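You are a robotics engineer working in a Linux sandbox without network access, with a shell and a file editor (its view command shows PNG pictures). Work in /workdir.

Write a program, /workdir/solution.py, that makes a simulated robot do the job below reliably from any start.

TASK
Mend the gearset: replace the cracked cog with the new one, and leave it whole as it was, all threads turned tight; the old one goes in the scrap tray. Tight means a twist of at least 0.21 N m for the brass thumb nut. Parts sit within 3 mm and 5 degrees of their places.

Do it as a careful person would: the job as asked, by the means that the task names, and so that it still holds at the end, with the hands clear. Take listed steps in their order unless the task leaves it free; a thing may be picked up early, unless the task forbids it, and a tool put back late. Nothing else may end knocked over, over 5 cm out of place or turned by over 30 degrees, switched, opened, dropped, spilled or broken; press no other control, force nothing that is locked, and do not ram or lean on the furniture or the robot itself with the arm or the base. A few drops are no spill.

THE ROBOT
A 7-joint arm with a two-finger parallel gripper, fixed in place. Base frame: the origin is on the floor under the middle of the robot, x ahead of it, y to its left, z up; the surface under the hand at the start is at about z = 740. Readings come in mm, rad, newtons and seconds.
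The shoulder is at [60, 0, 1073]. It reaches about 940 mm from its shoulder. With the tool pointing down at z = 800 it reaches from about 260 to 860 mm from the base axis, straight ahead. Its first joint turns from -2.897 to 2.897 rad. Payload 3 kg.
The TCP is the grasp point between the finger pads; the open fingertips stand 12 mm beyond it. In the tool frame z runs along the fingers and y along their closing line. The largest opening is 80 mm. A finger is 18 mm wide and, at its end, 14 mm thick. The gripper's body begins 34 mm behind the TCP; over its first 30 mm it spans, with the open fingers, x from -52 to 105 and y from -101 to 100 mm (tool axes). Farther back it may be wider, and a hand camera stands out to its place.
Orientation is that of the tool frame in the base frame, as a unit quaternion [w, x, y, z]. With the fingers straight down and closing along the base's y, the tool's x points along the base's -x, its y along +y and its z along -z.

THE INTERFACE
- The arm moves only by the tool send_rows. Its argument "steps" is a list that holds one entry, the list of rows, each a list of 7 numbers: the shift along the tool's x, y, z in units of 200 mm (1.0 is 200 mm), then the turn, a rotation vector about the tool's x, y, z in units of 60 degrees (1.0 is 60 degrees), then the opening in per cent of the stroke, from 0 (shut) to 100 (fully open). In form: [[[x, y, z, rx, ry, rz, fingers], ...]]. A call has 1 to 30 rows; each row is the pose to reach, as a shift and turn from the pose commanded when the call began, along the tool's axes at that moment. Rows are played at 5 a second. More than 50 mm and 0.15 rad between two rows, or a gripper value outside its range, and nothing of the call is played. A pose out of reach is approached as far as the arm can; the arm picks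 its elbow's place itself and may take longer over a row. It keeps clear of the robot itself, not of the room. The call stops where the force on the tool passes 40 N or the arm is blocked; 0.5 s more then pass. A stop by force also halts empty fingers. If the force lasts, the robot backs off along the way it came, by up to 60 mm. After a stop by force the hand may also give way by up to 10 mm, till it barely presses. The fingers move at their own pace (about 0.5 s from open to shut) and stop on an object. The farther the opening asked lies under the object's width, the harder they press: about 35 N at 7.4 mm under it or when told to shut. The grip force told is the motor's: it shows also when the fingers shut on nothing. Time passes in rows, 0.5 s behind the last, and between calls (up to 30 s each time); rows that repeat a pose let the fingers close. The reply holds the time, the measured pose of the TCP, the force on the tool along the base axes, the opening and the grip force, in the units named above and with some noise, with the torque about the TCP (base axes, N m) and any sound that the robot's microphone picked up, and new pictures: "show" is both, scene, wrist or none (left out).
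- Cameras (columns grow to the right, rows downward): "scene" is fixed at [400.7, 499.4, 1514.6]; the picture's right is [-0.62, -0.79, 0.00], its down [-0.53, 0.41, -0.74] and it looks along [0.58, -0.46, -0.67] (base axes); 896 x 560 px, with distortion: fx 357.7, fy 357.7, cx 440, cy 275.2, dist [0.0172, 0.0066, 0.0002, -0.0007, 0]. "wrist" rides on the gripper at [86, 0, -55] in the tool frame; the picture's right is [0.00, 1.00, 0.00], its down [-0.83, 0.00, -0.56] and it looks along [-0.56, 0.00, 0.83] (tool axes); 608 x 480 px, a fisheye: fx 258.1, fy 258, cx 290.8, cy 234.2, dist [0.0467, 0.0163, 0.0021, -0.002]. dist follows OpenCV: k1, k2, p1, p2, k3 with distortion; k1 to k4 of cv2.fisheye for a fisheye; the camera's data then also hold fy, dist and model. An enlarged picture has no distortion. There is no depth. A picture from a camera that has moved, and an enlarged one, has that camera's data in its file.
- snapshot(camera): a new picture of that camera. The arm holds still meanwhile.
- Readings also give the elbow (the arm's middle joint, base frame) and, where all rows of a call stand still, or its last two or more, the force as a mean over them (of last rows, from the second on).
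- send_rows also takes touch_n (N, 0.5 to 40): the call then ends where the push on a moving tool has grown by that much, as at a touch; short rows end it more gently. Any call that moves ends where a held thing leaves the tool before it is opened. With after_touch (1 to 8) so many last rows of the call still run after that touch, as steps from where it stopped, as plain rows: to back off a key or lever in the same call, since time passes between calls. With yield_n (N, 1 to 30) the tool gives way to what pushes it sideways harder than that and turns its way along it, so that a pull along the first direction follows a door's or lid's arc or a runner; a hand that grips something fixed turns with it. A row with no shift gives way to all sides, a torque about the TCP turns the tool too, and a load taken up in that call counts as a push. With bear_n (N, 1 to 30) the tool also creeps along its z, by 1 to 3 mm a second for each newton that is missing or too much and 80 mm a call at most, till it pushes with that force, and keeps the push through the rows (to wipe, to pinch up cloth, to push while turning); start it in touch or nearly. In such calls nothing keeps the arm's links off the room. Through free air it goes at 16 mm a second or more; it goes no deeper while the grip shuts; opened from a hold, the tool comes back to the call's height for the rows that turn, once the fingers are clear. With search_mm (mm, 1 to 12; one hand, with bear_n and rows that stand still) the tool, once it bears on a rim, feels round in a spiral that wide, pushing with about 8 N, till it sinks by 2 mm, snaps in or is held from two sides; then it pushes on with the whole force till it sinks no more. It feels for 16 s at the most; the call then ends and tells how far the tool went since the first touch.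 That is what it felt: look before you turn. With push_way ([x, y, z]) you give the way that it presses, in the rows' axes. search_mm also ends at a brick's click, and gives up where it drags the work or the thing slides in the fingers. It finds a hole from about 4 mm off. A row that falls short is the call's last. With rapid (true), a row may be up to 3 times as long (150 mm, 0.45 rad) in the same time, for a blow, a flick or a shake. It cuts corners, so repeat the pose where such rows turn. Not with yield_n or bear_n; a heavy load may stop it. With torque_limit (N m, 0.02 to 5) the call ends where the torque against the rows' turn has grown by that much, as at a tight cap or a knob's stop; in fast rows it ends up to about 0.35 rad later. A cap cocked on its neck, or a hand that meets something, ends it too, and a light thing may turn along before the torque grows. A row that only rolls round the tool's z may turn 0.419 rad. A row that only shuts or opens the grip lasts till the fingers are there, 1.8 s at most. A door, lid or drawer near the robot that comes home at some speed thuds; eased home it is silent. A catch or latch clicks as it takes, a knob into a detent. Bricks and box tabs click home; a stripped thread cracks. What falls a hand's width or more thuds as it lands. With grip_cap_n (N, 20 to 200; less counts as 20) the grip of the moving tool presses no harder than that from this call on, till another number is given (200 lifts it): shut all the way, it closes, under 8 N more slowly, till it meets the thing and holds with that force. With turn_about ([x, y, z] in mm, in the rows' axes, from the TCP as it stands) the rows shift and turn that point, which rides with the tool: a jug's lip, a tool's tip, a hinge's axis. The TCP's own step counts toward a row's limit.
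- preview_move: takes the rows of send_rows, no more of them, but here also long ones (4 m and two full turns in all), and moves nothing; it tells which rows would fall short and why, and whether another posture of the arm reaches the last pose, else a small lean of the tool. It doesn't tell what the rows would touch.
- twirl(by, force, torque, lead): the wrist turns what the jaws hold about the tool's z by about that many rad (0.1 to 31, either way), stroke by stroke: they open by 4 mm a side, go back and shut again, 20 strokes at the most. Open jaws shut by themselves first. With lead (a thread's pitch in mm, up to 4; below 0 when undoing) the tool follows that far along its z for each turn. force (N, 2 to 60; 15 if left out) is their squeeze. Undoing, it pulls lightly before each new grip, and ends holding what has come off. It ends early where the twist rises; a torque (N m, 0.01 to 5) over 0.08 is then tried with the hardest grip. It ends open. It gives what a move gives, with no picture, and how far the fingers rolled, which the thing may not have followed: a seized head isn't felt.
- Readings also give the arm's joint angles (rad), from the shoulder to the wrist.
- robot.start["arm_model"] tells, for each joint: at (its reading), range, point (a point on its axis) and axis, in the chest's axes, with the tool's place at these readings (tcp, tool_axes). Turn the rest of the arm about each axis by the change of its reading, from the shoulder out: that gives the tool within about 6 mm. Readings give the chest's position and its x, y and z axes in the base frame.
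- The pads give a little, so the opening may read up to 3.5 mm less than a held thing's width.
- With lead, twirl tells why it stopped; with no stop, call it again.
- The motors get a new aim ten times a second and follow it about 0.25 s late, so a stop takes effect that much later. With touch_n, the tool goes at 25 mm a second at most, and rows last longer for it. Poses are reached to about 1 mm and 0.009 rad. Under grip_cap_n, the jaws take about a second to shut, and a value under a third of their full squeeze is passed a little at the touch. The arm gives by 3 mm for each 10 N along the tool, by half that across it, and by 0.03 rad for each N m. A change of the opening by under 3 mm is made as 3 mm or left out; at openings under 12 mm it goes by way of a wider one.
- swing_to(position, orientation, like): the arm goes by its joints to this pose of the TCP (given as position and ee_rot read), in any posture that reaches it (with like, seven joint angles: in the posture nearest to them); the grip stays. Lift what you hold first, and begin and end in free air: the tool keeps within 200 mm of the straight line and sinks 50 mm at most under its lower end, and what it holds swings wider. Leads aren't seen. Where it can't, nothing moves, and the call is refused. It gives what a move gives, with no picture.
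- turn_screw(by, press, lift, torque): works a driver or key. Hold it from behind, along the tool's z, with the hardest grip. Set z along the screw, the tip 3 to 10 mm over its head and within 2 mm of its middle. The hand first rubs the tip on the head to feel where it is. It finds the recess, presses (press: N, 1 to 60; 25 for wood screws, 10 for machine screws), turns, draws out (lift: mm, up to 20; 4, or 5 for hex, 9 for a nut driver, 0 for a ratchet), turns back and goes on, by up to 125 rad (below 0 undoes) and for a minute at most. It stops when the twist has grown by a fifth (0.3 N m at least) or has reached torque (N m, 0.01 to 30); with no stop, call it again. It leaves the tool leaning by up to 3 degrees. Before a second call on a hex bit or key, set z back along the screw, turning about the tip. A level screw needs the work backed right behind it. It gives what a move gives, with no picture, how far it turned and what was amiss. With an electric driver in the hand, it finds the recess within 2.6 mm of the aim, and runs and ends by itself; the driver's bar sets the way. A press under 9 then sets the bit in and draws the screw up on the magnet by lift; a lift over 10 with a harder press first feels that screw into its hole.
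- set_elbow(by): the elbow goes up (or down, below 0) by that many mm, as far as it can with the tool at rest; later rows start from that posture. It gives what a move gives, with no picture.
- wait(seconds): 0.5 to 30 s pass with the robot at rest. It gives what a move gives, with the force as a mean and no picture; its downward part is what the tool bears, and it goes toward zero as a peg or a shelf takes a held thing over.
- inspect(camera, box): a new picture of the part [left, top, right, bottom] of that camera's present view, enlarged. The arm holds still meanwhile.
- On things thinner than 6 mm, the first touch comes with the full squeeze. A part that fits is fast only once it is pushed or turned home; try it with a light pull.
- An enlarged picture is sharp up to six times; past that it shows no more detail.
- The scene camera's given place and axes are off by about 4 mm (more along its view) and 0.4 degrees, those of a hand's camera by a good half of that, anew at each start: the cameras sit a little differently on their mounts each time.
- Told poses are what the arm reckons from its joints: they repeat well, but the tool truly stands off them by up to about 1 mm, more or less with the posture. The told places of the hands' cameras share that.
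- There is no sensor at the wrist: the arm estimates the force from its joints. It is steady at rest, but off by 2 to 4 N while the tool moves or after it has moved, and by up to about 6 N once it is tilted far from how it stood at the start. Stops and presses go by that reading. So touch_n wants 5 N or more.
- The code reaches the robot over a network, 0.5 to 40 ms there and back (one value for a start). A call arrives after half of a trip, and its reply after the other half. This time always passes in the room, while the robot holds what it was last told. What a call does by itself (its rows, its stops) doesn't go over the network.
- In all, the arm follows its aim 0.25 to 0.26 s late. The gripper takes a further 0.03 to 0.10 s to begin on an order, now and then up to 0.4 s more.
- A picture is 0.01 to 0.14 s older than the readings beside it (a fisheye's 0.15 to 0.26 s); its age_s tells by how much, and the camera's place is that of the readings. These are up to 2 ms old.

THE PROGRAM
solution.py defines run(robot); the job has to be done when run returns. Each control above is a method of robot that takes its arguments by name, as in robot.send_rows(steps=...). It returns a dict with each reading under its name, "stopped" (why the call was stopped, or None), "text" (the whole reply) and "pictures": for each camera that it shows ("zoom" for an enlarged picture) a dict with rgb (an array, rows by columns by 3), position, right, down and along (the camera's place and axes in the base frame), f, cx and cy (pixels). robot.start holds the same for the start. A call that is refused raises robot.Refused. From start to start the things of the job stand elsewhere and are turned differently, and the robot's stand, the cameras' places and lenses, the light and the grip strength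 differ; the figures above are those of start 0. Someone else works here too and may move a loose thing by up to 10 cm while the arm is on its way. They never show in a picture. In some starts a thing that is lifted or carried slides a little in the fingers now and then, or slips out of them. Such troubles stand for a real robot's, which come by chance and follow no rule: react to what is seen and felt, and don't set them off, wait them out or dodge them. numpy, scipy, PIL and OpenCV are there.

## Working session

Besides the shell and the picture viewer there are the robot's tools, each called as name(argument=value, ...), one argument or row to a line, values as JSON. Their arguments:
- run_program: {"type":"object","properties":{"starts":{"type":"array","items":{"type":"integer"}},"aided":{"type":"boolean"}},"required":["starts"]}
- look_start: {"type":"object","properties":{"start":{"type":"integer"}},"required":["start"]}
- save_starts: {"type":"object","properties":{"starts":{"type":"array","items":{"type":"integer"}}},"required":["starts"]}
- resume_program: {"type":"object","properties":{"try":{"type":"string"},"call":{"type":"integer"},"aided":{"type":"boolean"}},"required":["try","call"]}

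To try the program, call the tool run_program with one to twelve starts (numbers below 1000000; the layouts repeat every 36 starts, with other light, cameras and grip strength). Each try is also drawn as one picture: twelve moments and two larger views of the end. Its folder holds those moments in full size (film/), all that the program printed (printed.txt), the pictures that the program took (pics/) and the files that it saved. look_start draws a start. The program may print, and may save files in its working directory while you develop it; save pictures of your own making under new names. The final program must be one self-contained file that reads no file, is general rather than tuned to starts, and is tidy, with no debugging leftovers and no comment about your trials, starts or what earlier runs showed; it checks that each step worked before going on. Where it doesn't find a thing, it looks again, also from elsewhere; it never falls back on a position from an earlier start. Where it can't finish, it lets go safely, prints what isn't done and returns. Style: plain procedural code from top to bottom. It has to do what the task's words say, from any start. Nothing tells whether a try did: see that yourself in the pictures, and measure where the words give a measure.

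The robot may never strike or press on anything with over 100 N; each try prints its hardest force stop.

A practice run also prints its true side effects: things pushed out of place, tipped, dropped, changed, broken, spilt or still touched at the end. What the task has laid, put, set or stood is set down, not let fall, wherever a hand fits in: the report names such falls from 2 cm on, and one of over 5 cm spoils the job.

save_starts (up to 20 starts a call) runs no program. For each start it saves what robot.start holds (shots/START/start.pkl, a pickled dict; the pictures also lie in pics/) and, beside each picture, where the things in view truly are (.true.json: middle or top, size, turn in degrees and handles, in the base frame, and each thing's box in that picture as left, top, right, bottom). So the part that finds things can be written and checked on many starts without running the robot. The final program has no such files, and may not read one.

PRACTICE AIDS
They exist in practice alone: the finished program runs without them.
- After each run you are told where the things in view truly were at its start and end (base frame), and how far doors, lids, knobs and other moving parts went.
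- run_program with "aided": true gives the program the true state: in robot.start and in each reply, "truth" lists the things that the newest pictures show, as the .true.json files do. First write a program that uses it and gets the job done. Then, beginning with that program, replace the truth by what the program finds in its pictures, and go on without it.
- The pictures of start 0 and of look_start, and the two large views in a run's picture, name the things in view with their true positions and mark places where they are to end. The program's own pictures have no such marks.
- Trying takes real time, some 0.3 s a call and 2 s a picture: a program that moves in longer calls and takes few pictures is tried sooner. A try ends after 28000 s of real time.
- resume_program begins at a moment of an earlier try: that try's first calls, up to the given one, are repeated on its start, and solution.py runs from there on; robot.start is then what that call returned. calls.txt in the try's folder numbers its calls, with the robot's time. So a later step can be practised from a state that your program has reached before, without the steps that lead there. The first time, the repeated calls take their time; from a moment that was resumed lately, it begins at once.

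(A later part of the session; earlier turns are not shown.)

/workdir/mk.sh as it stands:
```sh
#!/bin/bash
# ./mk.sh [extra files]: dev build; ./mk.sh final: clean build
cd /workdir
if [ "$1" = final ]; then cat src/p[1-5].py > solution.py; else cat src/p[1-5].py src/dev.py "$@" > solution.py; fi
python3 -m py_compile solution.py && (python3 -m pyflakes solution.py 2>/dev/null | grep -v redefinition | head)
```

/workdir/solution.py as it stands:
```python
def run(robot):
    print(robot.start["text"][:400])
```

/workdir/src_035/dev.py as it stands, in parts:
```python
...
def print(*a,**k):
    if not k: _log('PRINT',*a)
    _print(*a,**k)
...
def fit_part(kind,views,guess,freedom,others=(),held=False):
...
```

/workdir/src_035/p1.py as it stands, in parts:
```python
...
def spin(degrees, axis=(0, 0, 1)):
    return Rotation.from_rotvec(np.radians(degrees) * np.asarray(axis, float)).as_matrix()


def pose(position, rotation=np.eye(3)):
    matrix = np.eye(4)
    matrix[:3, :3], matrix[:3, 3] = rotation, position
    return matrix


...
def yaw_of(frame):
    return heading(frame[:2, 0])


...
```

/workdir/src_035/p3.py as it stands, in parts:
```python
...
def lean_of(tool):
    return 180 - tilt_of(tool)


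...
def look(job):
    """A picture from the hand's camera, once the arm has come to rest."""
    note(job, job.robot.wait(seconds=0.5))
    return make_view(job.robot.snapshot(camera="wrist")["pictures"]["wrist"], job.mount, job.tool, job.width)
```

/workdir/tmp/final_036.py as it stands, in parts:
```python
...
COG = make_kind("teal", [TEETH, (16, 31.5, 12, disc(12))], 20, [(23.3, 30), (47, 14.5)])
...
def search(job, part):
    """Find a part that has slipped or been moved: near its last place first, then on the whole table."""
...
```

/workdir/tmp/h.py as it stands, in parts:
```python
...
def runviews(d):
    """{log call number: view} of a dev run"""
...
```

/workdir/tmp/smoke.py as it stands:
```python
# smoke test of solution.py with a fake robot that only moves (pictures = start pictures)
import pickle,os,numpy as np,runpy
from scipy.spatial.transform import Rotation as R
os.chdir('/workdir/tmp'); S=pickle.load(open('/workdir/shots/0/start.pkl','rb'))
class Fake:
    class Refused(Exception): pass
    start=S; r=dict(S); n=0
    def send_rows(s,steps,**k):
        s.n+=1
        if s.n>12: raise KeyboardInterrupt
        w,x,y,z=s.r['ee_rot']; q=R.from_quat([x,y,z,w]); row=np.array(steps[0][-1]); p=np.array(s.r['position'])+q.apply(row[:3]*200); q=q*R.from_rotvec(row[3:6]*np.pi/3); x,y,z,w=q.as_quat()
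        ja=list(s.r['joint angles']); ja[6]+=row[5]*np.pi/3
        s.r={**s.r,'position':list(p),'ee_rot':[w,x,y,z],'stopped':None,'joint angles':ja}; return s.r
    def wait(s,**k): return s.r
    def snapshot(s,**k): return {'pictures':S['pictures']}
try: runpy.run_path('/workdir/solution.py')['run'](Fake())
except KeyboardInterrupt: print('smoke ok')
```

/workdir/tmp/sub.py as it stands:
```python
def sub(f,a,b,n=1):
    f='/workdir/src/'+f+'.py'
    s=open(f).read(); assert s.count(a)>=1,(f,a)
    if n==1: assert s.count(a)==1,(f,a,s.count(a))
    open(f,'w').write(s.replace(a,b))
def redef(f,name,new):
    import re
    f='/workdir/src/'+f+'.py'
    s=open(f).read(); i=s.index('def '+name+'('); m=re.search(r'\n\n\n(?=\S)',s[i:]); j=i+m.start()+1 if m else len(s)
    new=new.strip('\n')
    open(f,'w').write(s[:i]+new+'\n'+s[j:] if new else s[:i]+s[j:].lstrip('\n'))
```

resume_program(
  try="036_start224",
  call=104,
  aided=true,
)

```text
start 224: the program ran to its end; ended at 554 s after 0 calls; force stops 0; side effects: planet guard is still touched; picture: runs/037_start224/film.png
truly, at the start (base frame, mm): ring gear middle [608.0, 332.0, 762.0], turned 135.0 degrees; sun gear middle [608.0, 332.0, 792.0], turned 135.0 degrees; cog middle [831.0, 193.0, 756.0], turned -45.0 degrees; cog middle [566.0, 344.0, 770.0], turned 165.0 degrees; cog middle [619.0, 290.0, 770.0], turned -75.0 degrees; clear guard middle [608.0, 332.0, 801.0], turned 135.0 degrees; brass thumb nut middle [682.0, 259.0, 803.0], turned 135.0 degrees; brass thumb nut middle [535.0, 406.0, 803.0], turned 135.0 degrees; red hand knob middle [608.0, 332.0, 823.0], turned 135.0 degrees; cracked cog middle [639.0, 363.0, 770.0], turned 45.0 degrees; scrap tray top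 [287.0, 429.0, 744.0], turned 98.0 degrees; scrap tray middle [287.0, 429.0, 755.0], turned 98.0 degrees; leaflet middle [455.0, 134.0, 873.0], turned 137.0 degrees
truly, at the end (base frame, mm): ring gear middle [608.0, 332.0, 762.0], turned 135.0 degrees; sun gear middle [608.0, 333.0, 792.0], turned 135.0 degrees; cog middle [831.0, 193.0, 756.0], turned -45.0 degrees; cog middle [566.0, 344.0, 770.0], turned 165.0 degrees; cog middle [619.0, 290.0, 770.0], turned -75.0 degrees; clear guard middle [454.0, 586.0, 786.0], turned 117.0 degrees; brass thumb nut middle [767.0, 26.0, 748.0], turned -61.0 degrees; brass thumb nut middle [259.0, 600.0, 748.0], turned -92.0 degrees; red hand knob middle [733.0, 128.0, 748.0], turned 86.0 degrees; cracked cog middle [639.0, 363.0, 770.0], turned 45.0 degrees; scrap tray top [287.0, 429.0, 744.0], turned 98.0 degrees; scrap tray middle [287.0, 429.0, 755.0], turned 98.0 degrees; leaflet middle [455.0, 134.0, 873.0], turned 137.0 degrees
time_s: 553.7
position: [454.6, 586.0, 794.5]
ee_rot: [0.0, 0.973, 0.229, 0.002]
force: [-0.6, -1.4, -1.4]
moment: [0.1, 0.01, 0.05]
gripper_width: 37.7
gripper_force: 44.5
joint angles: [0.408, 1.038, 0.738, 1.478, -0.805, 0.939, -2.215]
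elbow: [316.1, 171.1, 1181.0]
joints allow a turn about the tool's z of: [5.061, -1.571]
chest position: [-0.0, 0.1, 1072.9]
chest axes: [[1.0, 0.0, 0.0], [0.0,
```

resume_program(
  try="036_start224",
  call=99,
  aided=true,
)

```text
start 224: the program ran to its end; ended at 542 s after 0 calls; force stops 0; side effects: none; picture: runs/038_start224/film.png
truly, at the start (base frame, mm): ring gear middle [608.0, 332.0, 762.0], turned 135.0 degrees; sun gear middle [608.0, 332.0, 792.0], turned 135.0 degrees; cog middle [831.0, 193.0, 756.0], turned -45.0 degrees; cog middle [566.0, 344.0, 770.0], turned 165.0 degrees; cog middle [619.0, 290.0, 770.0], turned -75.0 degrees; clear guard middle [608.0, 332.0, 801.0], turned 135.0 degrees; brass thumb nut middle [682.0, 259.0, 803.0], turned 135.0 degrees; brass thumb nut middle [535.0, 406.0, 803.0], turned 135.0 degrees; red hand knob middle [608.0, 332.0, 823.0], turned 135.0 degrees; cracked cog middle [639.0, 363.0, 770.0], turned 45.0 degrees; scrap tray top [287.0, 429.0, 744.0], turned 98.0 degrees; scrap tray middle [287.0, 429.0, 755.0], turned 98.0 degrees; leaflet middle [455.0, 134.0, 873.0], turned 137.0 degrees
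truly, at the end (base frame, mm): ring gear middle [608.0, 332.0, 762.0], turned 135.0 degrees; sun gear middle [608.0, 332.0, 792.0], turned 135.0 degrees; cog middle [831.0, 193.0, 756.0], turned -45.0 degrees; cog middle [566.0, 344.0, 770.0], turned 165.0 degrees; cog middle [619.0, 290.0, 770.0], turned -75.0 degrees; clear guard middle [608.0, 332.0, 801.0], turned 135.0 degrees; brass thumb nut middle [767.0, 26.0, 748.0], turned -61.0 degrees; brass thumb nut middle [259.0, 600.0, 748.0], turned -92.0 degrees; red hand knob middle [733.0, 128.0, 748.0], turned 86.0 degrees; cracked cog middle [639.0, 363.0, 770.0], turned 45.0 degrees; scrap tray top [287.0, 429.0, 744.0], turned 98.0 degrees; leaflet middle [455.0, 134.0, 873.0], turned 137.0 degrees; scrap tray middle [287.0, 429.0, 755.0], turned 98.0 degrees
time_s: 542.0
position: [608.5, 331.3, 859.8]
ee_rot: [-0.002, 0.924, 0.382, 0.0]
force: [-1.0, 0.7, 0.4]
mean force: [-0.67, -0.06, 0.15]
moment: [-0.12, 0.01, -0.02]
gripper_width: 54.1
gripper_force: 0.0
joint angles: [-0.234, 0.798, 0.878, 1.817, -0.77, 0.906, -2.922]
elbow: [330.8, 0.9, 1255.8]
joints allow a turn about the tool's z of: [5.934, -0.873]
chest position: [-0.0, 0.1, 1072.9]
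ches
```

```bash
cd /workdir; cp tmp/final_036.py solution.py; cat > tmp/t21.py <<'E'
import glob,re,numpy as np
w=lambda a:(a+10)%20-10
for d in sorted(glob.glob('/workdir/runs/02[34]_*')+glob.glob('/workdir/runs/03[34]_*')):
    L=[l for l in open(d+'/log.txt').read().split('\n') if 'snapshot' not in l]
    try:
        i=[k for k,l in enumerate(L) if 'view_of_cogs' in l][-1]
        f=[l for l in L[i:i+6] if 'fit COG' in l]
        g=lambda l:(float(re.search(r' yaw(\S+)',l).group(1)),float(re.search(r'dyaw(\S+)',l).group(1)))
        est=np.angle(sum(np.exp(2j*np.pi*g(l)[0]/20) for l in f))*20/2/np.pi; true=w(g(f[0])[0]-g(f[0])[1]+10)
        j=[k for k,l in enumerate(L) if 'put_on>bring_to' in l][0]
        held=[l for l in L[:j] if 'fit COG/held' in l][-1]; tab=[l for l in L[:j] if 'fit COG x1' in l][-1]
        k=[k for k in range(j,len(L)) if 'fit COG x1' in L[k]][0]
        yaws=[float(re.search(r'\] F',l) and re.findall(r'\[([^\]]*)\] F',l)[0].split()[5]) for l in L[j-3:k] if l.startswith('#') and '] F' in l]
        s=g(L[k]); rock=sum('work_down' in l for l in L[j:k])
        print(d[-12:],f"seat err {w(est-true):5.1f} table err {w(g(tab)[1]-10):5.1f} held err {w(g(held)[1]-10):5.1f} end {w(s[0]-s[1]+10-true):5.1f} seen err {w(s[1]-10):5.1f} rock {rock} yaws",np.round(np.array(yaws)-yaws[0],1))
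    except Exception as e: print(d,repr(e))
E
python3 tmp/t21.py
```

```text
/023_start10 seat err  -0.0 table err  -0.6 held err  -1.0 end   0.0 seen err  -1.0 rock 0 yaws [ 0.  -0.3  2.5  2.5  2.5  2.4]
/023_start16 seat err  -0.1 table err  -0.4 held err   0.6 end   0.0 seen err  -0.3 rock 0 yaws [  0.  -95.9 -93.8 -93.2 -93.2 -93.2]
/023_start17 seat err   0.4 table err  -0.2 held err   1.3 end  -1.0 seen err   0.5 rock 0 yaws [ 0.  -5.3 -6.2 -6.2 -6.2 -6.2]
/023_start28 seat err   0.1 table err   0.2 held err  -1.9 end   2.0 seen err  -1.4 rock 0 yaws [  0.  -55.7 -56.7 -56.7 -56.7 -56.7]
s/023_start3 seat err  -0.1 table err  -0.2 held err  -2.3 end   2.0 seen err  -0.1 rock 0 yaws [ 0.  -2.6 -5.4 -5.4 -5.4 -5.4]
s/023_start8 seat err  -0.0 table err   0.1 held err   0.4 end  -1.0 seen err   0.6 rock 0 yaws [  0.  -69.8 -66.4 -66.2 -66.2 -66.2]
/024_start11 seat err   0.1 table err  -0.2 held err  -1.0 end   1.0 seen err  -0.7 rock 0 yaws [ 0.   1.3 -0.2 -0.7 -0.7 -0.7]
/024_start12 seat err  -0.0 table err  -0.6 held err  -0.5 end   1.0 seen err  -0.2 rock 0 yaws [ 0.   0.  -1.3 -1.6 -1.6 -1.6]
/024_start13 seat err   0.2 table err  -0.1 held err  -0.9 end   1.0 seen err  -0.1 rock 0 yaws [ 0.  23.1 21.5 21.1 21.1 21.1]
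/024_start14 seat err   0.2 table err   0.0 held err  -1.2 end   2.0 seen err  -0.4 rock 0 yaws [ 0.  -7.9 -9.4 -9.9 -9.9 -9.9]
/024_start15 seat err  -0.5 table err   0.2 held err   0.7 end  -1.0 seen err   0.5 rock 0 yaws [ 0.   1.4 -2.6 -2.8 -2.8 -2.8]
s/024_start2 seat err   0.1 table err   0.0 held err   1.0 end   0.0 seen err  -0.3 rock 0 yaws [0.  9.1 6.4 5.8 5.8 5.8]
s/024_start4 seat err   0.1 table err  -0.1 held err   0.8 end  -1.0 seen err   0.3 rock 0 yaws [ 0.  14.2 13.6 13.1 13.1 13.1]
/024_start44 seat err  -0.0 table err   0.0 held err  -1.4 end   0.0 seen err   0.2 rock 0 yaws [  0.  -69.7 -65.6 -66.1 -66.1 -66.1]
s/024_start5 seat err   0.1 table err  -0.5 held err   0.6 end  -1.0 seen err   0.2 rock 0 yaws [ 0.  33.3 33.3 32.4 32.4 32.4]
/024_start52 seat err   0.1 table err  -0.1 held err  -2.5 end   3.0 seen err  -0.5 rock 0 yaws [0.  0.9 0.4 0.3 0.4 0.4 0.4]
s/024_start6 seat err  -0.0 table err   0.8 held err  -3.1 end   0.0 seen err   0.7 rock 9 yaws [ 0.  24.1 24.9 24.9 25.2 25.4 25.2 25.2 28.1 28.  27.2 27.4 27.6 27.6
 15.4 17.3 17.2 17.2 17.3]
s/024_start7 seat err   0.1 table err  -0.3 held err  -1.2 end   2.0 seen err  -0.8 rock 0 yaws [0.  0.5 5.  5.  5.  4.9]
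033_start181 seat err   0.2 table err  -0.2 held err  -0.8 end   0.0 seen err   0.1 rock 0 yaws [  0.  -38.6 -39.1 -38.8 -38.8 -38.8]
033_start183 seat err  -0.1 table err  -0.4 held err  -2.0 end   2.0 seen err  -0.1 rock 0 yaws [ 0.  -1.6 -1.6 -1.6 -2.1 -2.1]
033_start185 seat err   0.0 table err   0.1 held err   0.2 end  -1.0 seen err   0.3 rock 0 yaws [  0.  -10.9 -10.9 -11.3 -11.3 -11.3]
033_start187 seat err   0.1 table err   0.1 held err  -2.1 end   3.0 seen err   0.5 rock 0 yaws [ 0.  25.7 26.2 25.7 25.7 25.7]
033_start188 seat err  -0.2 table err  -0.6 held err  -2.1 end   3.0 seen err   0.5 rock 0 yaws [  0.  -89.2 -89.6 -89.6 -89.6 -89.6]
033_start191 seat err  -0.0 table err  -0.9 held err  -2.3 end   3.0 seen err  -1.0 rock 0 yaws [0.  1.6 2.  2.  2.  2. ]
033_start194 seat err   0.2 table err   0.0 held err   0.2 end   0.0 seen err  -0.2 rock 0 yaws [ 0.  -7.8 -7.8 -7.8 -7.8 -7.8]
033_start196 seat err  -0.1 table err   0.3 held err   1.6 end  -2.0 seen err   0.3 rock 0 yaws [  0.  -97.1 -97.1 -97.1 -97.1 -97.1]
/workdir/runs/033_start197 IndexError('list index out of range')
033_start199 seat err   0.3 table err   0.6 held err   2.1 end  -4.0 seen err  -0.4 rock 2 yaws [ 0.  -1.6 -1.1 -1.1 -1.4 -1.4 -1.3 -1.3 -1.3]
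034_start197 seat err  -0.1 table err   0.3 held err   0.5 end   3.0 seen err   0.2 rock 0 yaws [ 0.  98.3 98.8 98.8 98.8 98.8]
```

```bash
cd /workdir; cat > tmp/t22.py <<'E'
exec(open('/workdir/tmp/h.py').read())
w=lambda a:(a+10)%20-10
E={}
for d in sorted(glob.glob('/workdir/runs/02[34]_*')+glob.glob('/workdir/runs/03[34]_*')):
    L=open(d+'/log.txt').read().split('\n'); V,idx=runviews(d.split('/')[-1]); o=[]
    for k,l in enumerate(L):
        if 'fit COG/held' not in l: continue
        n=int([x for x in L[:k] if x.startswith('#')][-1].split()[0][1:]); v=V(n)
        p=np.array(re.search(r'x1 \[([^\]]*)\]',l).group(1).split(),float); tilt=float(re.search(r'tilt(\d+)/',l).group(1))
        if tilt<177: continue
        yaw=float(re.search(r' yaw(\S+)',l).group(1)); e0=w(float(re.search(r'dyaw(\S+)',l).group(1))-10)
        q=pose(p,spin(yaw)@spin(180,(1,0,0))); g=v.tool@q
        r=[]
        for fr in ([0,0,8,0,0,4],[0,0,8,0,0,180],[1,1,8,0,0,180],[1,1,8,2,2,9]):
            s,a=fit_part(COG,[v],g,fr,held=True); r.append(w(e0+yaw_of(s)-yaw_of(g))); E.setdefault(str(fr),[]).append(r[-1])
        E.setdefault('0',[]).append(e0); o.append(f"{e0:.1f}->{np.round(r,1)}")
    print(d[-12:],*o)
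for k,e in E.items(): print(k,len(e),np.mean(e).round(2),np.std(e).round(2),np.abs(e).max().round(1))
E
python3 tmp/t22.py
```

```text
/023_start10 -1.2->[-0.3 -0.3 -0.4 -1.7] -1.0->[-1.8 -1.8 -0.8 -0.6]
/023_start16 -0.4->[-1.  -1.1 -0.3 -0.5] 0.6->[0.3 0.3 1.  1.1]
/023_start17 -1.4->[ 0.7  1.6  0.  -0.9] 1.3->[1.4 1.4 0.3 1. ]
/023_start28 0.0->[-0.8 -0.9 -0.1 -0. ] -1.9->[-1.6 -1.6 -1.5 -1.8]
s/023_start3 0.2->[-0.2 -0.4  0.  -0. ] -2.3->[-1.6 -1.5 -0.6 -0.6]
s/023_start8 0.2->[-0.7 -1.1  0.2  0.3] 0.4->[-0.3 -0.4  0.   1.2]
/024_start11 -1.6->[-0.4  0.5  0.6 -0.7] -1.0->[-1.1 -1.2 -0.8 -1.1]
/024_start12 0.2->[0.3 0.3 0.9 0.4] -0.5->[-0.4 -0.4  0.  -0.4]
/024_start13 0.3->[0.5 0.5 1.2 0.2] -0.9->[-0.9 -0.8 -0.6 -1.1]
/024_start14 0.2->[0.6 0.6 1.5 0.3] -1.2->[-0.4 -0.4  0.8  0.6]
/024_start15 0.4->[ 0.5  0.5 -0.4  0.4] 0.7->[ 0.5  0.5  0.6 -0.2]
s/024_start2 0.6->[-0.3 -0.3 -0.6  0. ] 1.0->[0.6 0.6 0.3 0.1]
s/024_start4 0.0->[-0.3 -0.3 -1.3 -0.6] 0.8->[ 0.2  0.2  0.2 -0.8]
/024_start44 0.4->[ 0.2  0.3 -0.2  0.4] -1.4->[0.3 0.3 0.7 0.9]
s/024_start5 -0.2->[-0.3 -0.3  0.3 -0.2] 0.6->[-0.9 -1.1  1.9  1.6]
/024_start52 -1.1->[-0.2 -0.1  0.3 -0.2] -2.5->[-2.2 -2.2 -1.  -1.5]
s/024_start6 -0.8->[-0.5 -1.3 -0.5 -0.2] -3.1->[-2.  -2.   1.   0.1] -3.2->[-2.2 -2.2  2.3 -3. ] -3.7->[-2.4 -2.3 -0.3 -2.6] -3.4->[-2.4 -2.3 -0.6 -2.2] -3.5->[-2.4 -2.4  0.  -2.2] -2.3->[-2.1 -2.1 -0.1 -0.6] -3.6->[-2.5 -2.5  0.7 -0. ]
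s/024_start7 -1.2->[-0.3 -0.  -0.  -0.5] -1.2->[-0.4 -0.3  0.4 -0.4]
033_start181 2.4->[ 0.6  0.4 -0.1  1.1] -0.8->[-0.4  0.2 -0.6 -1.1]
033_start183 2.0->[ 0.2 -0.6  0.4  0.5] -2.0->[-1.4 -1.9 -0.1 -1.2]
033_start185 2.7->[-0.3 -0.4 -0.   1. ] 0.2->[-0.6 -0.7  0.1 -0.1]
033_start187 0.0->[0.2 0.3 0.9 0.9] -2.1->[-0.3 -0.3  0.6  0.8]
033_start188 -0.5->[-1.7 -1.8 -0.3 -0.1] -2.1->[-0.6 -0.6 -1.  -0.7]
033_start191 3.3->[1.2 0.2 0.7 1.4] -2.3->[-2.4 -2.4 -0.9 -1.5]
033_start194 0.6->[0.1 0.  0.4 0.3] 0.2->[-1.1 -1.1 -0.6 -0.9]
033_start196 0.0->[ 0.2  0.3  0.9 -0.3] 1.6->[ 0.2  0.1 -0.5  0.8]
033_start197 2.9->[0.9 0.1 0.4 1.4]
033_start199 -0.2->[-0.6 -0.7 -0.4 -0.5] 2.1->[-0.8 -0.9 -0.3 -0.7]
034_start197 2.7->[0.3 0.1 0.2 0.9] 0.5->[-0.5 -0.5 -0.3 -0.3]
[0, 0, 8, 0, 0, 4] 63 -0.54 0.98 2.5
[0, 0, 8, 0, 0, 180] 63 -0.58 0.98 2.5
[1, 1, 8, 0, 0, 180] 63 0.07 0.71 2.3
[1, 1, 8, 2, 2, 9] 63 -0.23 0.99 3.0
0 63 -0.4 1.66 3.7
```

```bash
cd /workdir; python3 - <<'E'
exec(open('tmp/sub.py').read())
redef('p4','check_grip','''
def check_grip(job):
    """Look how far the part that hangs in the fingers has slid down and, if a cog, turned, and allow for that."""
    part = job.held
    if lean_of(job.in_hand) > 35:
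        return
    view = look(job)
    seen, agreement = fit_part(part.kind, [view], part.pose, [0, 0, 8, 0, 0, 0], held=True)
    if agreement > 0.75:
        if part.kind is COG:
            seen[:3, :3] = fit_part(COG, [view], seen, [1, 1, 8, 0, 0, 180], held=True)[0][:3, :3]
        part.pose, job.in_hand = seen, np.linalg.inv(job.tool) @ seen
''')
E
./mk.sh; python3 tmp/smoke.py
```

```text
smoke ok
```

run_program(
  starts=[224,260,232,203,199,186,191,182],
  aided=true,
)

```text
start 224: the program ran to its end; ended at 1005 s after 265 calls; force stops 0; side effects: none; picture: runs/039_start224/film.png
truly, at the start (base frame, mm): ring gear middle [608.0, 332.0, 762.0], turned 135.0 degrees; sun gear middle [608.0, 332.0, 792.0], turned 135.0 degrees; cog middle [831.0, 193.0, 756.0], turned -45.0 degrees; cog middle [566.0, 344.0, 770.0], turned 165.0 degrees; cog middle [619.0, 290.0, 770.0], turned -75.0 degrees; clear guard middle [608.0, 332.0, 801.0], turned 135.0 degrees; brass thumb nut middle [682.0, 259.0, 803.0], turned 135.0 degrees; brass thumb nut middle [535.0, 406.0, 803.0], turned 135.0 degrees; red hand knob middle [608.0, 332.0, 823.0], turned 135.0 degrees; cracked cog middle [639.0, 363.0, 770.0], turned 45.0 degrees; scrap tray top [287.0, 429.0, 744.0], turned 98.0 degrees; scrap tray middle [287.0, 429.0, 755.0], turned 98.0 degrees; leaflet middle [455.0, 134.0, 873.0], turned 137.0 degrees
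truly, at the end (base frame, mm): ring gear middle [608.0, 332.0, 762.0], turned 135.0 degrees; sun gear middle [609.0, 332.0, 792.0], turned 135.0 degrees; cog middle [639.0, 363.0, 770.0], turned 165.0 degrees; cog middle [566.0, 344.0, 770.0], turned 165.0 degrees; cog middle [619.0, 290.0, 770.0], turned -75.0 degrees; clear guard middle [608.0, 332.0, 801.0], turned 136.0 degrees; brass thumb nut middle [682.0, 259.0, 803.0], turned 83.0 degrees; brass thumb nut middle [535.0, 406.0, 803.0], turned 81.0 degrees; red hand knob middle [609.0, 332.0, 823.0], turned 134.0 degrees; cracked cog middle [285.0, 428.0, 760.0], turned 122.0 degrees; scrap tray top [287.0, 429.0, 744.0], turned 98.0 degrees; leaflet middle [458.0, 137.0, 873.0], turned 137.0 degrees
The gearset is mended and the cracked cog is in the scrap tray.
calls 265 sim 1004.9

start 260: the program ran to its end; ended at 1084 s after 274 calls; force stops 0; side effects: none; picture: runs/039_start260/film.png
truly, at the start (base frame, mm): ring gear middle [608.0, 332.0, 762.0], turned 135.0 degrees; sun gear middle [608.0, 332.0, 792.0], turned 135.0 degrees; cog middle [831.0, 192.0, 756.0], turned -45.0 degrees; cog middle [566.0, 344.0, 770.0], turned 165.0 degrees; cog middle [620.0, 290.0, 770.0], turned -75.0 degrees; clear guard middle [608.0, 332.0, 801.0], turned 135.0 degrees; brass thumb nut middle [682.0, 259.0, 803.0], turned 135.0 degrees; brass thumb nut middle [535.0, 406.0, 803.0], turned 135.0 degrees; red hand knob middle [608.0, 332.0, 823.0], turned 135.0 degrees; cracked cog middle [639.0, 363.0, 770.0], turned 45.0 degrees; scrap tray top [288.0, 429.0, 744.0], turned 98.0 degrees; leaflet middle [455.0, 134.0, 873.0], turned 137.0 degrees
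truly, at the end (base frame, mm): ring gear middle [608.0, 332.0, 762.0], turned 135.0 degrees; sun gear middle [609.0, 332.0, 792.0], turned 135.0 degrees; cog middle [640.0, 363.0, 770.0], turned -135.0 degrees; cog middle [566.0, 344.0, 770.0], turned 165.0 degrees; cog middle [620.0, 290.0, 770.0], turned -75.0 degrees; clear guard middle [608.0, 332.0, 801.0], turned 135.0 degrees; brass thumb nut middle [682.0, 259.0, 803.0], turned -91.0 degrees; brass thumb nut middle [535.0, 406.0, 803.0], turned 80.0 degrees; red hand knob middle [609.0, 332.0, 823.0], turned 135.0 degrees; cracked cog middle [284.0, 428.0, 760.0], turned 123.0 degrees; scrap tray top [288.0, 429.0, 744.0], turned 98.0 degrees; leaflet middle [455.0, 134.0, 873.0], turned 137.0 degrees
Again: the guard left the fingers.
The gearset is mended and the cracked cog is in the scrap tray.
calls 274 sim 1084.4

start 232: the program ran to its end; ended at 1145 s after 289 calls; force stops 0; side effects: none; picture: runs/039_start232/film.png
truly, at the start (base frame, mm): ring gear middle [295.0, 665.0, 762.0], turned -180.0 degrees; sun gear middle [295.0, 665.0, 792.0], turned -180.0 degrees; cog middle [561.0, 549.0, 756.0], turned 18.0 degrees; cog middle [257.0, 643.0, 770.0], turned -150.0 degrees; cog middle [333.0, 643.0, 770.0], turned -30.0 degrees; clear guard middle [295.0, 665.0, 801.0], turned -180.0 degrees; brass thumb nut middle [399.0, 665.0, 803.0], turned -180.0 degrees; brass thumb nut middle [191.0, 665.0, 803.0], turned -180.0 degrees; red hand knob middle [295.0, 665.0, 823.0], turned -180.0 degrees; cracked cog middle [295.0, 709.0, 770.0], turned 90.0 degrees; scrap tray top [65.0, 637.0, 744.0], turned -148.0 degrees; leaflet middle [286.0, 436.0, 873.0],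 turned -179.0 degrees
truly, at the end (base frame, mm): ring gear middle [295.0, 665.0, 762.0], turned -180.0 degrees; sun gear middle [295.0, 666.0, 792.0], turned -179.0 degrees; cog middle [294.0, 709.0, 770.0], turned 30.0 degrees; cog middle [257.0, 643.0, 770.0], turned -150.0 degrees; cog middle [333.0, 643.0, 770.0], turned -30.0 degrees; clear guard middle [294.0, 665.0, 801.0], turned -180.0 degrees; brass thumb nut middle [399.0, 665.0, 803.0], turned -173.0 degrees; brass thumb nut middle [191.0, 665.0, 803.0], turned 64.0 degrees; red hand knob middle [295.0, 666.0, 823.0], turned -176.0 degrees; cracked cog middle [63.0, 637.0, 760.0], turned 58.0 degrees; scrap tray top [65.0, 637.0, 744.0], turned -148.0 degrees; leaflet middle [286.0, 436.0, 873.0], turned -179.0 degrees; scrap tray middle [65.0, 637.0, 755.0], turned -148.0 degrees
Again: the new cog left the fingers.
The gearset is mended and the cracked cog is in the scrap tray.
calls 289 sim 1145.5

start 203: the program ran to its end; ended at 954 s after 231 calls; force stops 0; side effects: none; picture: runs/039_start203/film.png
truly, at the start (base frame, mm): ring gear middle [635.0, 245.0, 762.0], turned -90.0 degrees; sun gear middle [635.0, 245.0, 792.0], turned -90.0 degrees; cog middle [471.0, 390.0, 756.0], turned 62.0 degrees; cog middle [657.0, 207.0, 770.0], turned -60.0 degrees; cog middle [657.0, 283.0, 770.0], turned 60.0 degrees; clear guard middle [635.0, 245.0, 801.0], turned -90.0 degrees; brass thumb nut middle [635.0, 349.0, 803.0], turned -90.0 degrees; brass thumb nut middle [635.0, 141.0, 803.0], turned -90.0 degrees; red hand knob middle [635.0, 245.0, 823.0], turned -90.0 degrees; cracked cog middle [591.0, 245.0, 770.0], turned -180.0 degrees; scrap tray top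 [772.0, -46.0, 744.0], turned -89.0 degrees; scrap tray middle [772.0, -46.0, 755.0], turned -89.0 degrees
truly, at the end (base frame, mm): ring gear middle [635.0, 245.0, 762.0], turned -90.0 degrees; sun gear middle [635.0, 245.0, 792.0], turned -90.0 degrees; cog middle [591.0, 245.0, 770.0], turned 42.0 degrees; cog middle [657.0, 207.0, 770.0], turned -60.0 degrees; cog middle [657.0, 283.0, 770.0], turned 60.0 degrees; clear guard middle [635.0, 246.0, 801.0], turned -90.0 degrees; brass thumb nut middle [635.0, 349.0, 803.0], turned -17.0 degrees; brass thumb nut middle [635.0, 141.0, 803.0], turned -116.0 degrees; red hand knob middle [635.0, 245.0, 823.0], turned -89.0 degrees; cracked cog middle [772.0, -45.0, 760.0], turned 172.0 degrees; scrap tray top [772.0, -46.0, 744.0], turned -89.0 degrees; leaflet middle [868.0, 259.0, 873.0], turned -90.0 degrees
The gearset is mended and the cracked cog is in the scrap tray.
calls 231 sim 954.5

start 199: the program ran to its end; ended at 1049 s after 232 calls; force stops 0; side effects: none; picture: runs/039_start199/film.png
truly, at the start (base frame, mm): ring gear middle [488.0, 622.0, 762.0], turned -45.0 degrees; sun gear middle [488.0, 622.0, 792.0], turned -45.0 degrees; cog middle [401.0, 386.0, 756.0], turned 126.0 degrees; cog middle [530.0, 611.0, 770.0], turned -15.0 degrees; cog middle [477.0, 665.0, 770.0], turned 105.0 degrees; clear guard middle [488.0, 622.0, 801.0], turned -45.0 degrees; brass thumb nut middle [414.0, 696.0, 803.0], turned -45.0 degrees; brass thumb nut middle [561.0, 549.0, 803.0], turned -45.0 degrees; red hand knob middle [488.0, 622.0, 823.0], turned -45.0 degrees; cracked cog middle [457.0, 591.0, 770.0], turned -135.0 degrees; scrap tray top [771.0, 384.0,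 744.0], turned -78.0 degrees
truly, at the end (base frame, mm): ring gear middle [488.0, 622.0, 762.0], turned -45.0 degrees; sun gear middle [488.0, 623.0, 792.0], turned -45.0 degrees; cog middle [457.0, 591.0, 770.0], turned 145.0 degrees; cog middle [530.0, 611.0, 770.0], turned -15.0 degrees; cog middle [477.0, 665.0, 770.0], turned 105.0 degrees; clear guard middle [488.0, 623.0, 801.0], turned -45.0 degrees; brass thumb nut middle [414.0, 696.0, 803.0], turned -6.0 degrees; brass thumb nut middle [561.0, 549.0, 803.0], turned -130.0 degrees; red hand knob middle [488.0, 623.0, 823.0], turned -45.0 degrees; cracked cog middle [765.0, 369.0, 760.0], turned -167.0 degrees; scrap tray top [771.0, 384.0, 744.0], turned -78.0 degrees; leaflet middle [649.0, 801.0, 873.0], turned -44.0 degrees
The gearset is mended and the cracked cog is in the scrap tray.
calls 232 sim 1048.8

start 186: the program ran to its end; ended at 1008 s after 253 calls; force stops 0; side effects: none; picture: runs/039_start186/film.png
truly, at the start (base frame, mm): ring gear middle [685.0, 95.0, 762.0], turned -90.0 degrees; sun gear middle [685.0, 95.0, 792.0], turned -90.0 degrees; cog middle [703.0, 403.0, 756.0], turned 15.0 degrees; cog middle [707.0, 57.0, 770.0], turned -60.0 degrees; cog middle [707.0, 133.0, 770.0], turned 60.0 degrees; clear guard middle [685.0, 95.0, 801.0], turned -90.0 degrees; brass thumb nut middle [685.0, 199.0, 803.0], turned -90.0 degrees; brass thumb nut middle [685.0, -9.0, 803.0], turned -90.0 degrees; red hand knob middle [685.0, 95.0, 823.0], turned -90.0 degrees; cracked cog middle [641.0, 95.0, 770.0], turned 180.0 degrees; scrap tray top [771.0, -197.0, 744.0], turned -116.0 degrees
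truly, at the end (base frame, mm): ring gear middle [685.0, 95.0, 762.0], turned -90.0 degrees; sun gear middle [685.0, 95.0, 792.0], turned -90.0 degrees; cog middle [641.0, 95.0, 770.0], turned 60.0 degrees; cog middle [707.0, 57.0, 770.0], turned -60.0 degrees; cog middle [707.0, 133.0, 770.0], turned 60.0 degrees; clear guard middle [686.0, 95.0, 801.0], turned -90.0 degrees; brass thumb nut middle [685.0, 199.0, 803.0], turned -86.0 degrees; brass thumb nut middle [685.0, -9.0, 803.0], turned -57.0 degrees; red hand knob middle [685.0, 95.0, 823.0], turned -90.0 degrees; cracked cog middle [772.0, -198.0, 760.0], turned 120.0 degrees; scrap tray top [771.0, -197.0, 744.0], turned -116.0 degrees; leaflet middle [940.0, 131.0, 873.0], turned -89.0 degrees
Again: the cracked cog left the fingers.
The gearset is mended and the cracked cog is in the scrap tray.
calls 253 sim 1008.0

start 191: the program ran to its end; ended at 992 s after 230 calls; force stops 0; side effects: none; picture: runs/039_start191/film.png
truly, at the start (base frame, mm): ring gear middle [685.0, 195.0, 762.0], turned -90.0 degrees; sun gear middle [685.0, 195.0, 792.0], turned -90.0 degrees; cog middle [509.0, 288.0, 756.0], turned 179.0 degrees; cog middle [707.0, 157.0, 770.0], turned -60.0 degrees; cog middle [707.0, 233.0, 770.0], turned 60.0 degrees; clear guard middle [685.0, 195.0, 801.0], turned -90.0 degrees; brass thumb nut middle [685.0, 299.0, 803.0], turned -90.0 degrees; brass thumb nut middle [685.0, 91.0, 803.0], turned -90.0 degrees; red hand knob middle [685.0, 195.0, 823.0], turned -90.0 degrees; cracked cog middle [641.0, 195.0, 770.0], turned 180.0 degrees; scrap tray top [676.0, -65.0, 744.0], turned -64.0 degrees
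truly, at the end (base frame, mm): ring gear middle [685.0, 195.0, 762.0], turned -90.0 degrees; sun gear middle [686.0, 195.0, 793.0], turned -89.0 degrees; cog middle [641.0, 195.0, 770.0], turned 179.0 degrees; cog middle [707.0, 157.0, 770.0], turned -61.0 degrees; cog middle [707.0, 233.0, 770.0], turned 60.0 degrees; clear guard middle [686.0, 194.0, 801.0], turned -90.0 degrees; brass thumb nut middle [685.0, 299.0, 803.0], turned -53.0 degrees; brass thumb nut middle [685.0, 91.0, 803.0], turned -110.0 degrees; red hand knob middle [686.0, 195.0, 823.0], turned -86.0 degrees; cracked cog middle [677.0, -66.0, 760.0], turned 164.0 degrees; scrap tray top [676.0, -65.0, 744.0], turned -64.0 degrees; leaflet middle [898.0, 284.0, 873.0], turned -92.0 degrees; scrap tray middle [676.0, -65.0, 755.0], turned -64.0 degrees
The gearset is mended and the cracked cog is in the scrap tray.
calls 230 sim 991.9

start 182: the program ran to its end; ended at 948 s after 230 calls; force stops 0; side effects: none; picture: runs/039_start182/film.png
truly, at the start (base frame, mm): ring gear middle [685.0, 245.0, 762.0], turned -90.0 degrees; sun gear middle [685.0, 245.0, 792.0], turned -90.0 degrees; cog middle [524.0, 408.0, 756.0], turned -149.0 degrees; cog middle [707.0, 207.0, 770.0], turned -60.0 degrees; cog middle [707.0, 283.0, 770.0], turned 60.0 degrees; clear guard middle [685.0, 245.0, 801.0], turned -90.0 degrees; brass thumb nut middle [685.0, 349.0, 803.0], turned -90.0 degrees; brass thumb nut middle [685.0, 141.0, 803.0], turned -90.0 degrees; red hand knob middle [685.0, 245.0, 823.0], turned -90.0 degrees; cracked cog middle [641.0, 245.0, 770.0], turned 180.0 degrees; scrap tray top [741.0, 10.0, 744.0], turned -84.0 degrees; scrap tray middle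 [741.0, 10.0, 755.0], turned -84.0 degrees
truly, at the end (base frame, mm): ring gear middle [685.0, 245.0, 762.0], turned -90.0 degrees; sun gear middle [685.0, 245.0, 792.0], turned -89.0 degrees; cog middle [641.0, 244.0, 770.0], turned -141.0 degrees; cog middle [707.0, 207.0, 770.0], turned -60.0 degrees; cog middle [707.0, 283.0, 770.0], turned 60.0 degrees; clear guard middle [686.0, 244.0, 801.0], turned -90.0 degrees; brass thumb nut middle [685.0, 349.0, 803.0], turned -50.0 degrees; brass thumb nut middle [685.0, 141.0, 803.0], turned -18.0 degrees; red hand knob middle [685.0, 245.0, 823.0], turned -90.0 degrees; cracked cog middle [741.0, 9.0, 760.0], turned 141.0 degrees; scrap tray top [741.0, 10.0, 744.0], turned -84.0 degrees; leaflet middle [920.0, 244.0, 873.0], turned -91.0 degrees; scrap tray middle [741.0, 10.0, 755.0], turned -84.0 degrees
The gearset is mended and the cracked cog is in the scrap tray.
calls 230 sim 948.0
```

```bash
cd /workdir && ls && cat mk.sh && grep -n "LEAFLET" runs/039_start224/log.txt | head -40
```

```text
__pycache__
devlib.py
e1.py
e2.py
e3.py
e4.py
e5.py
e6.py
e7.py
mk.sh
mont.py
pics
reach.py
runs
shots
solution.py
src
src_020
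src_023
src_024
src_026b
src_032
src_035
start0
summ.py
tmp
vis.py
#!/bin/bash
# ./mk.sh [extra files]: dev build; ./mk.sh final: clean build
cd /workdir
if [ "$1" = final ]; then cat src/p[1-5].py > solution.py; else cat src/p[1-5].py src/dev.py "$@" > solution.py; fi
python3 -m py_compile solution.py && (python3 -m pyflakes solution.py 2>/dev/null | grep -v redefinition | head)
4:    LEAFLET [455.0, 134.0, 873.0] 137.0 0
142:    LEAFLET [458.0, 137.0, 873.0] 137.0 0
```

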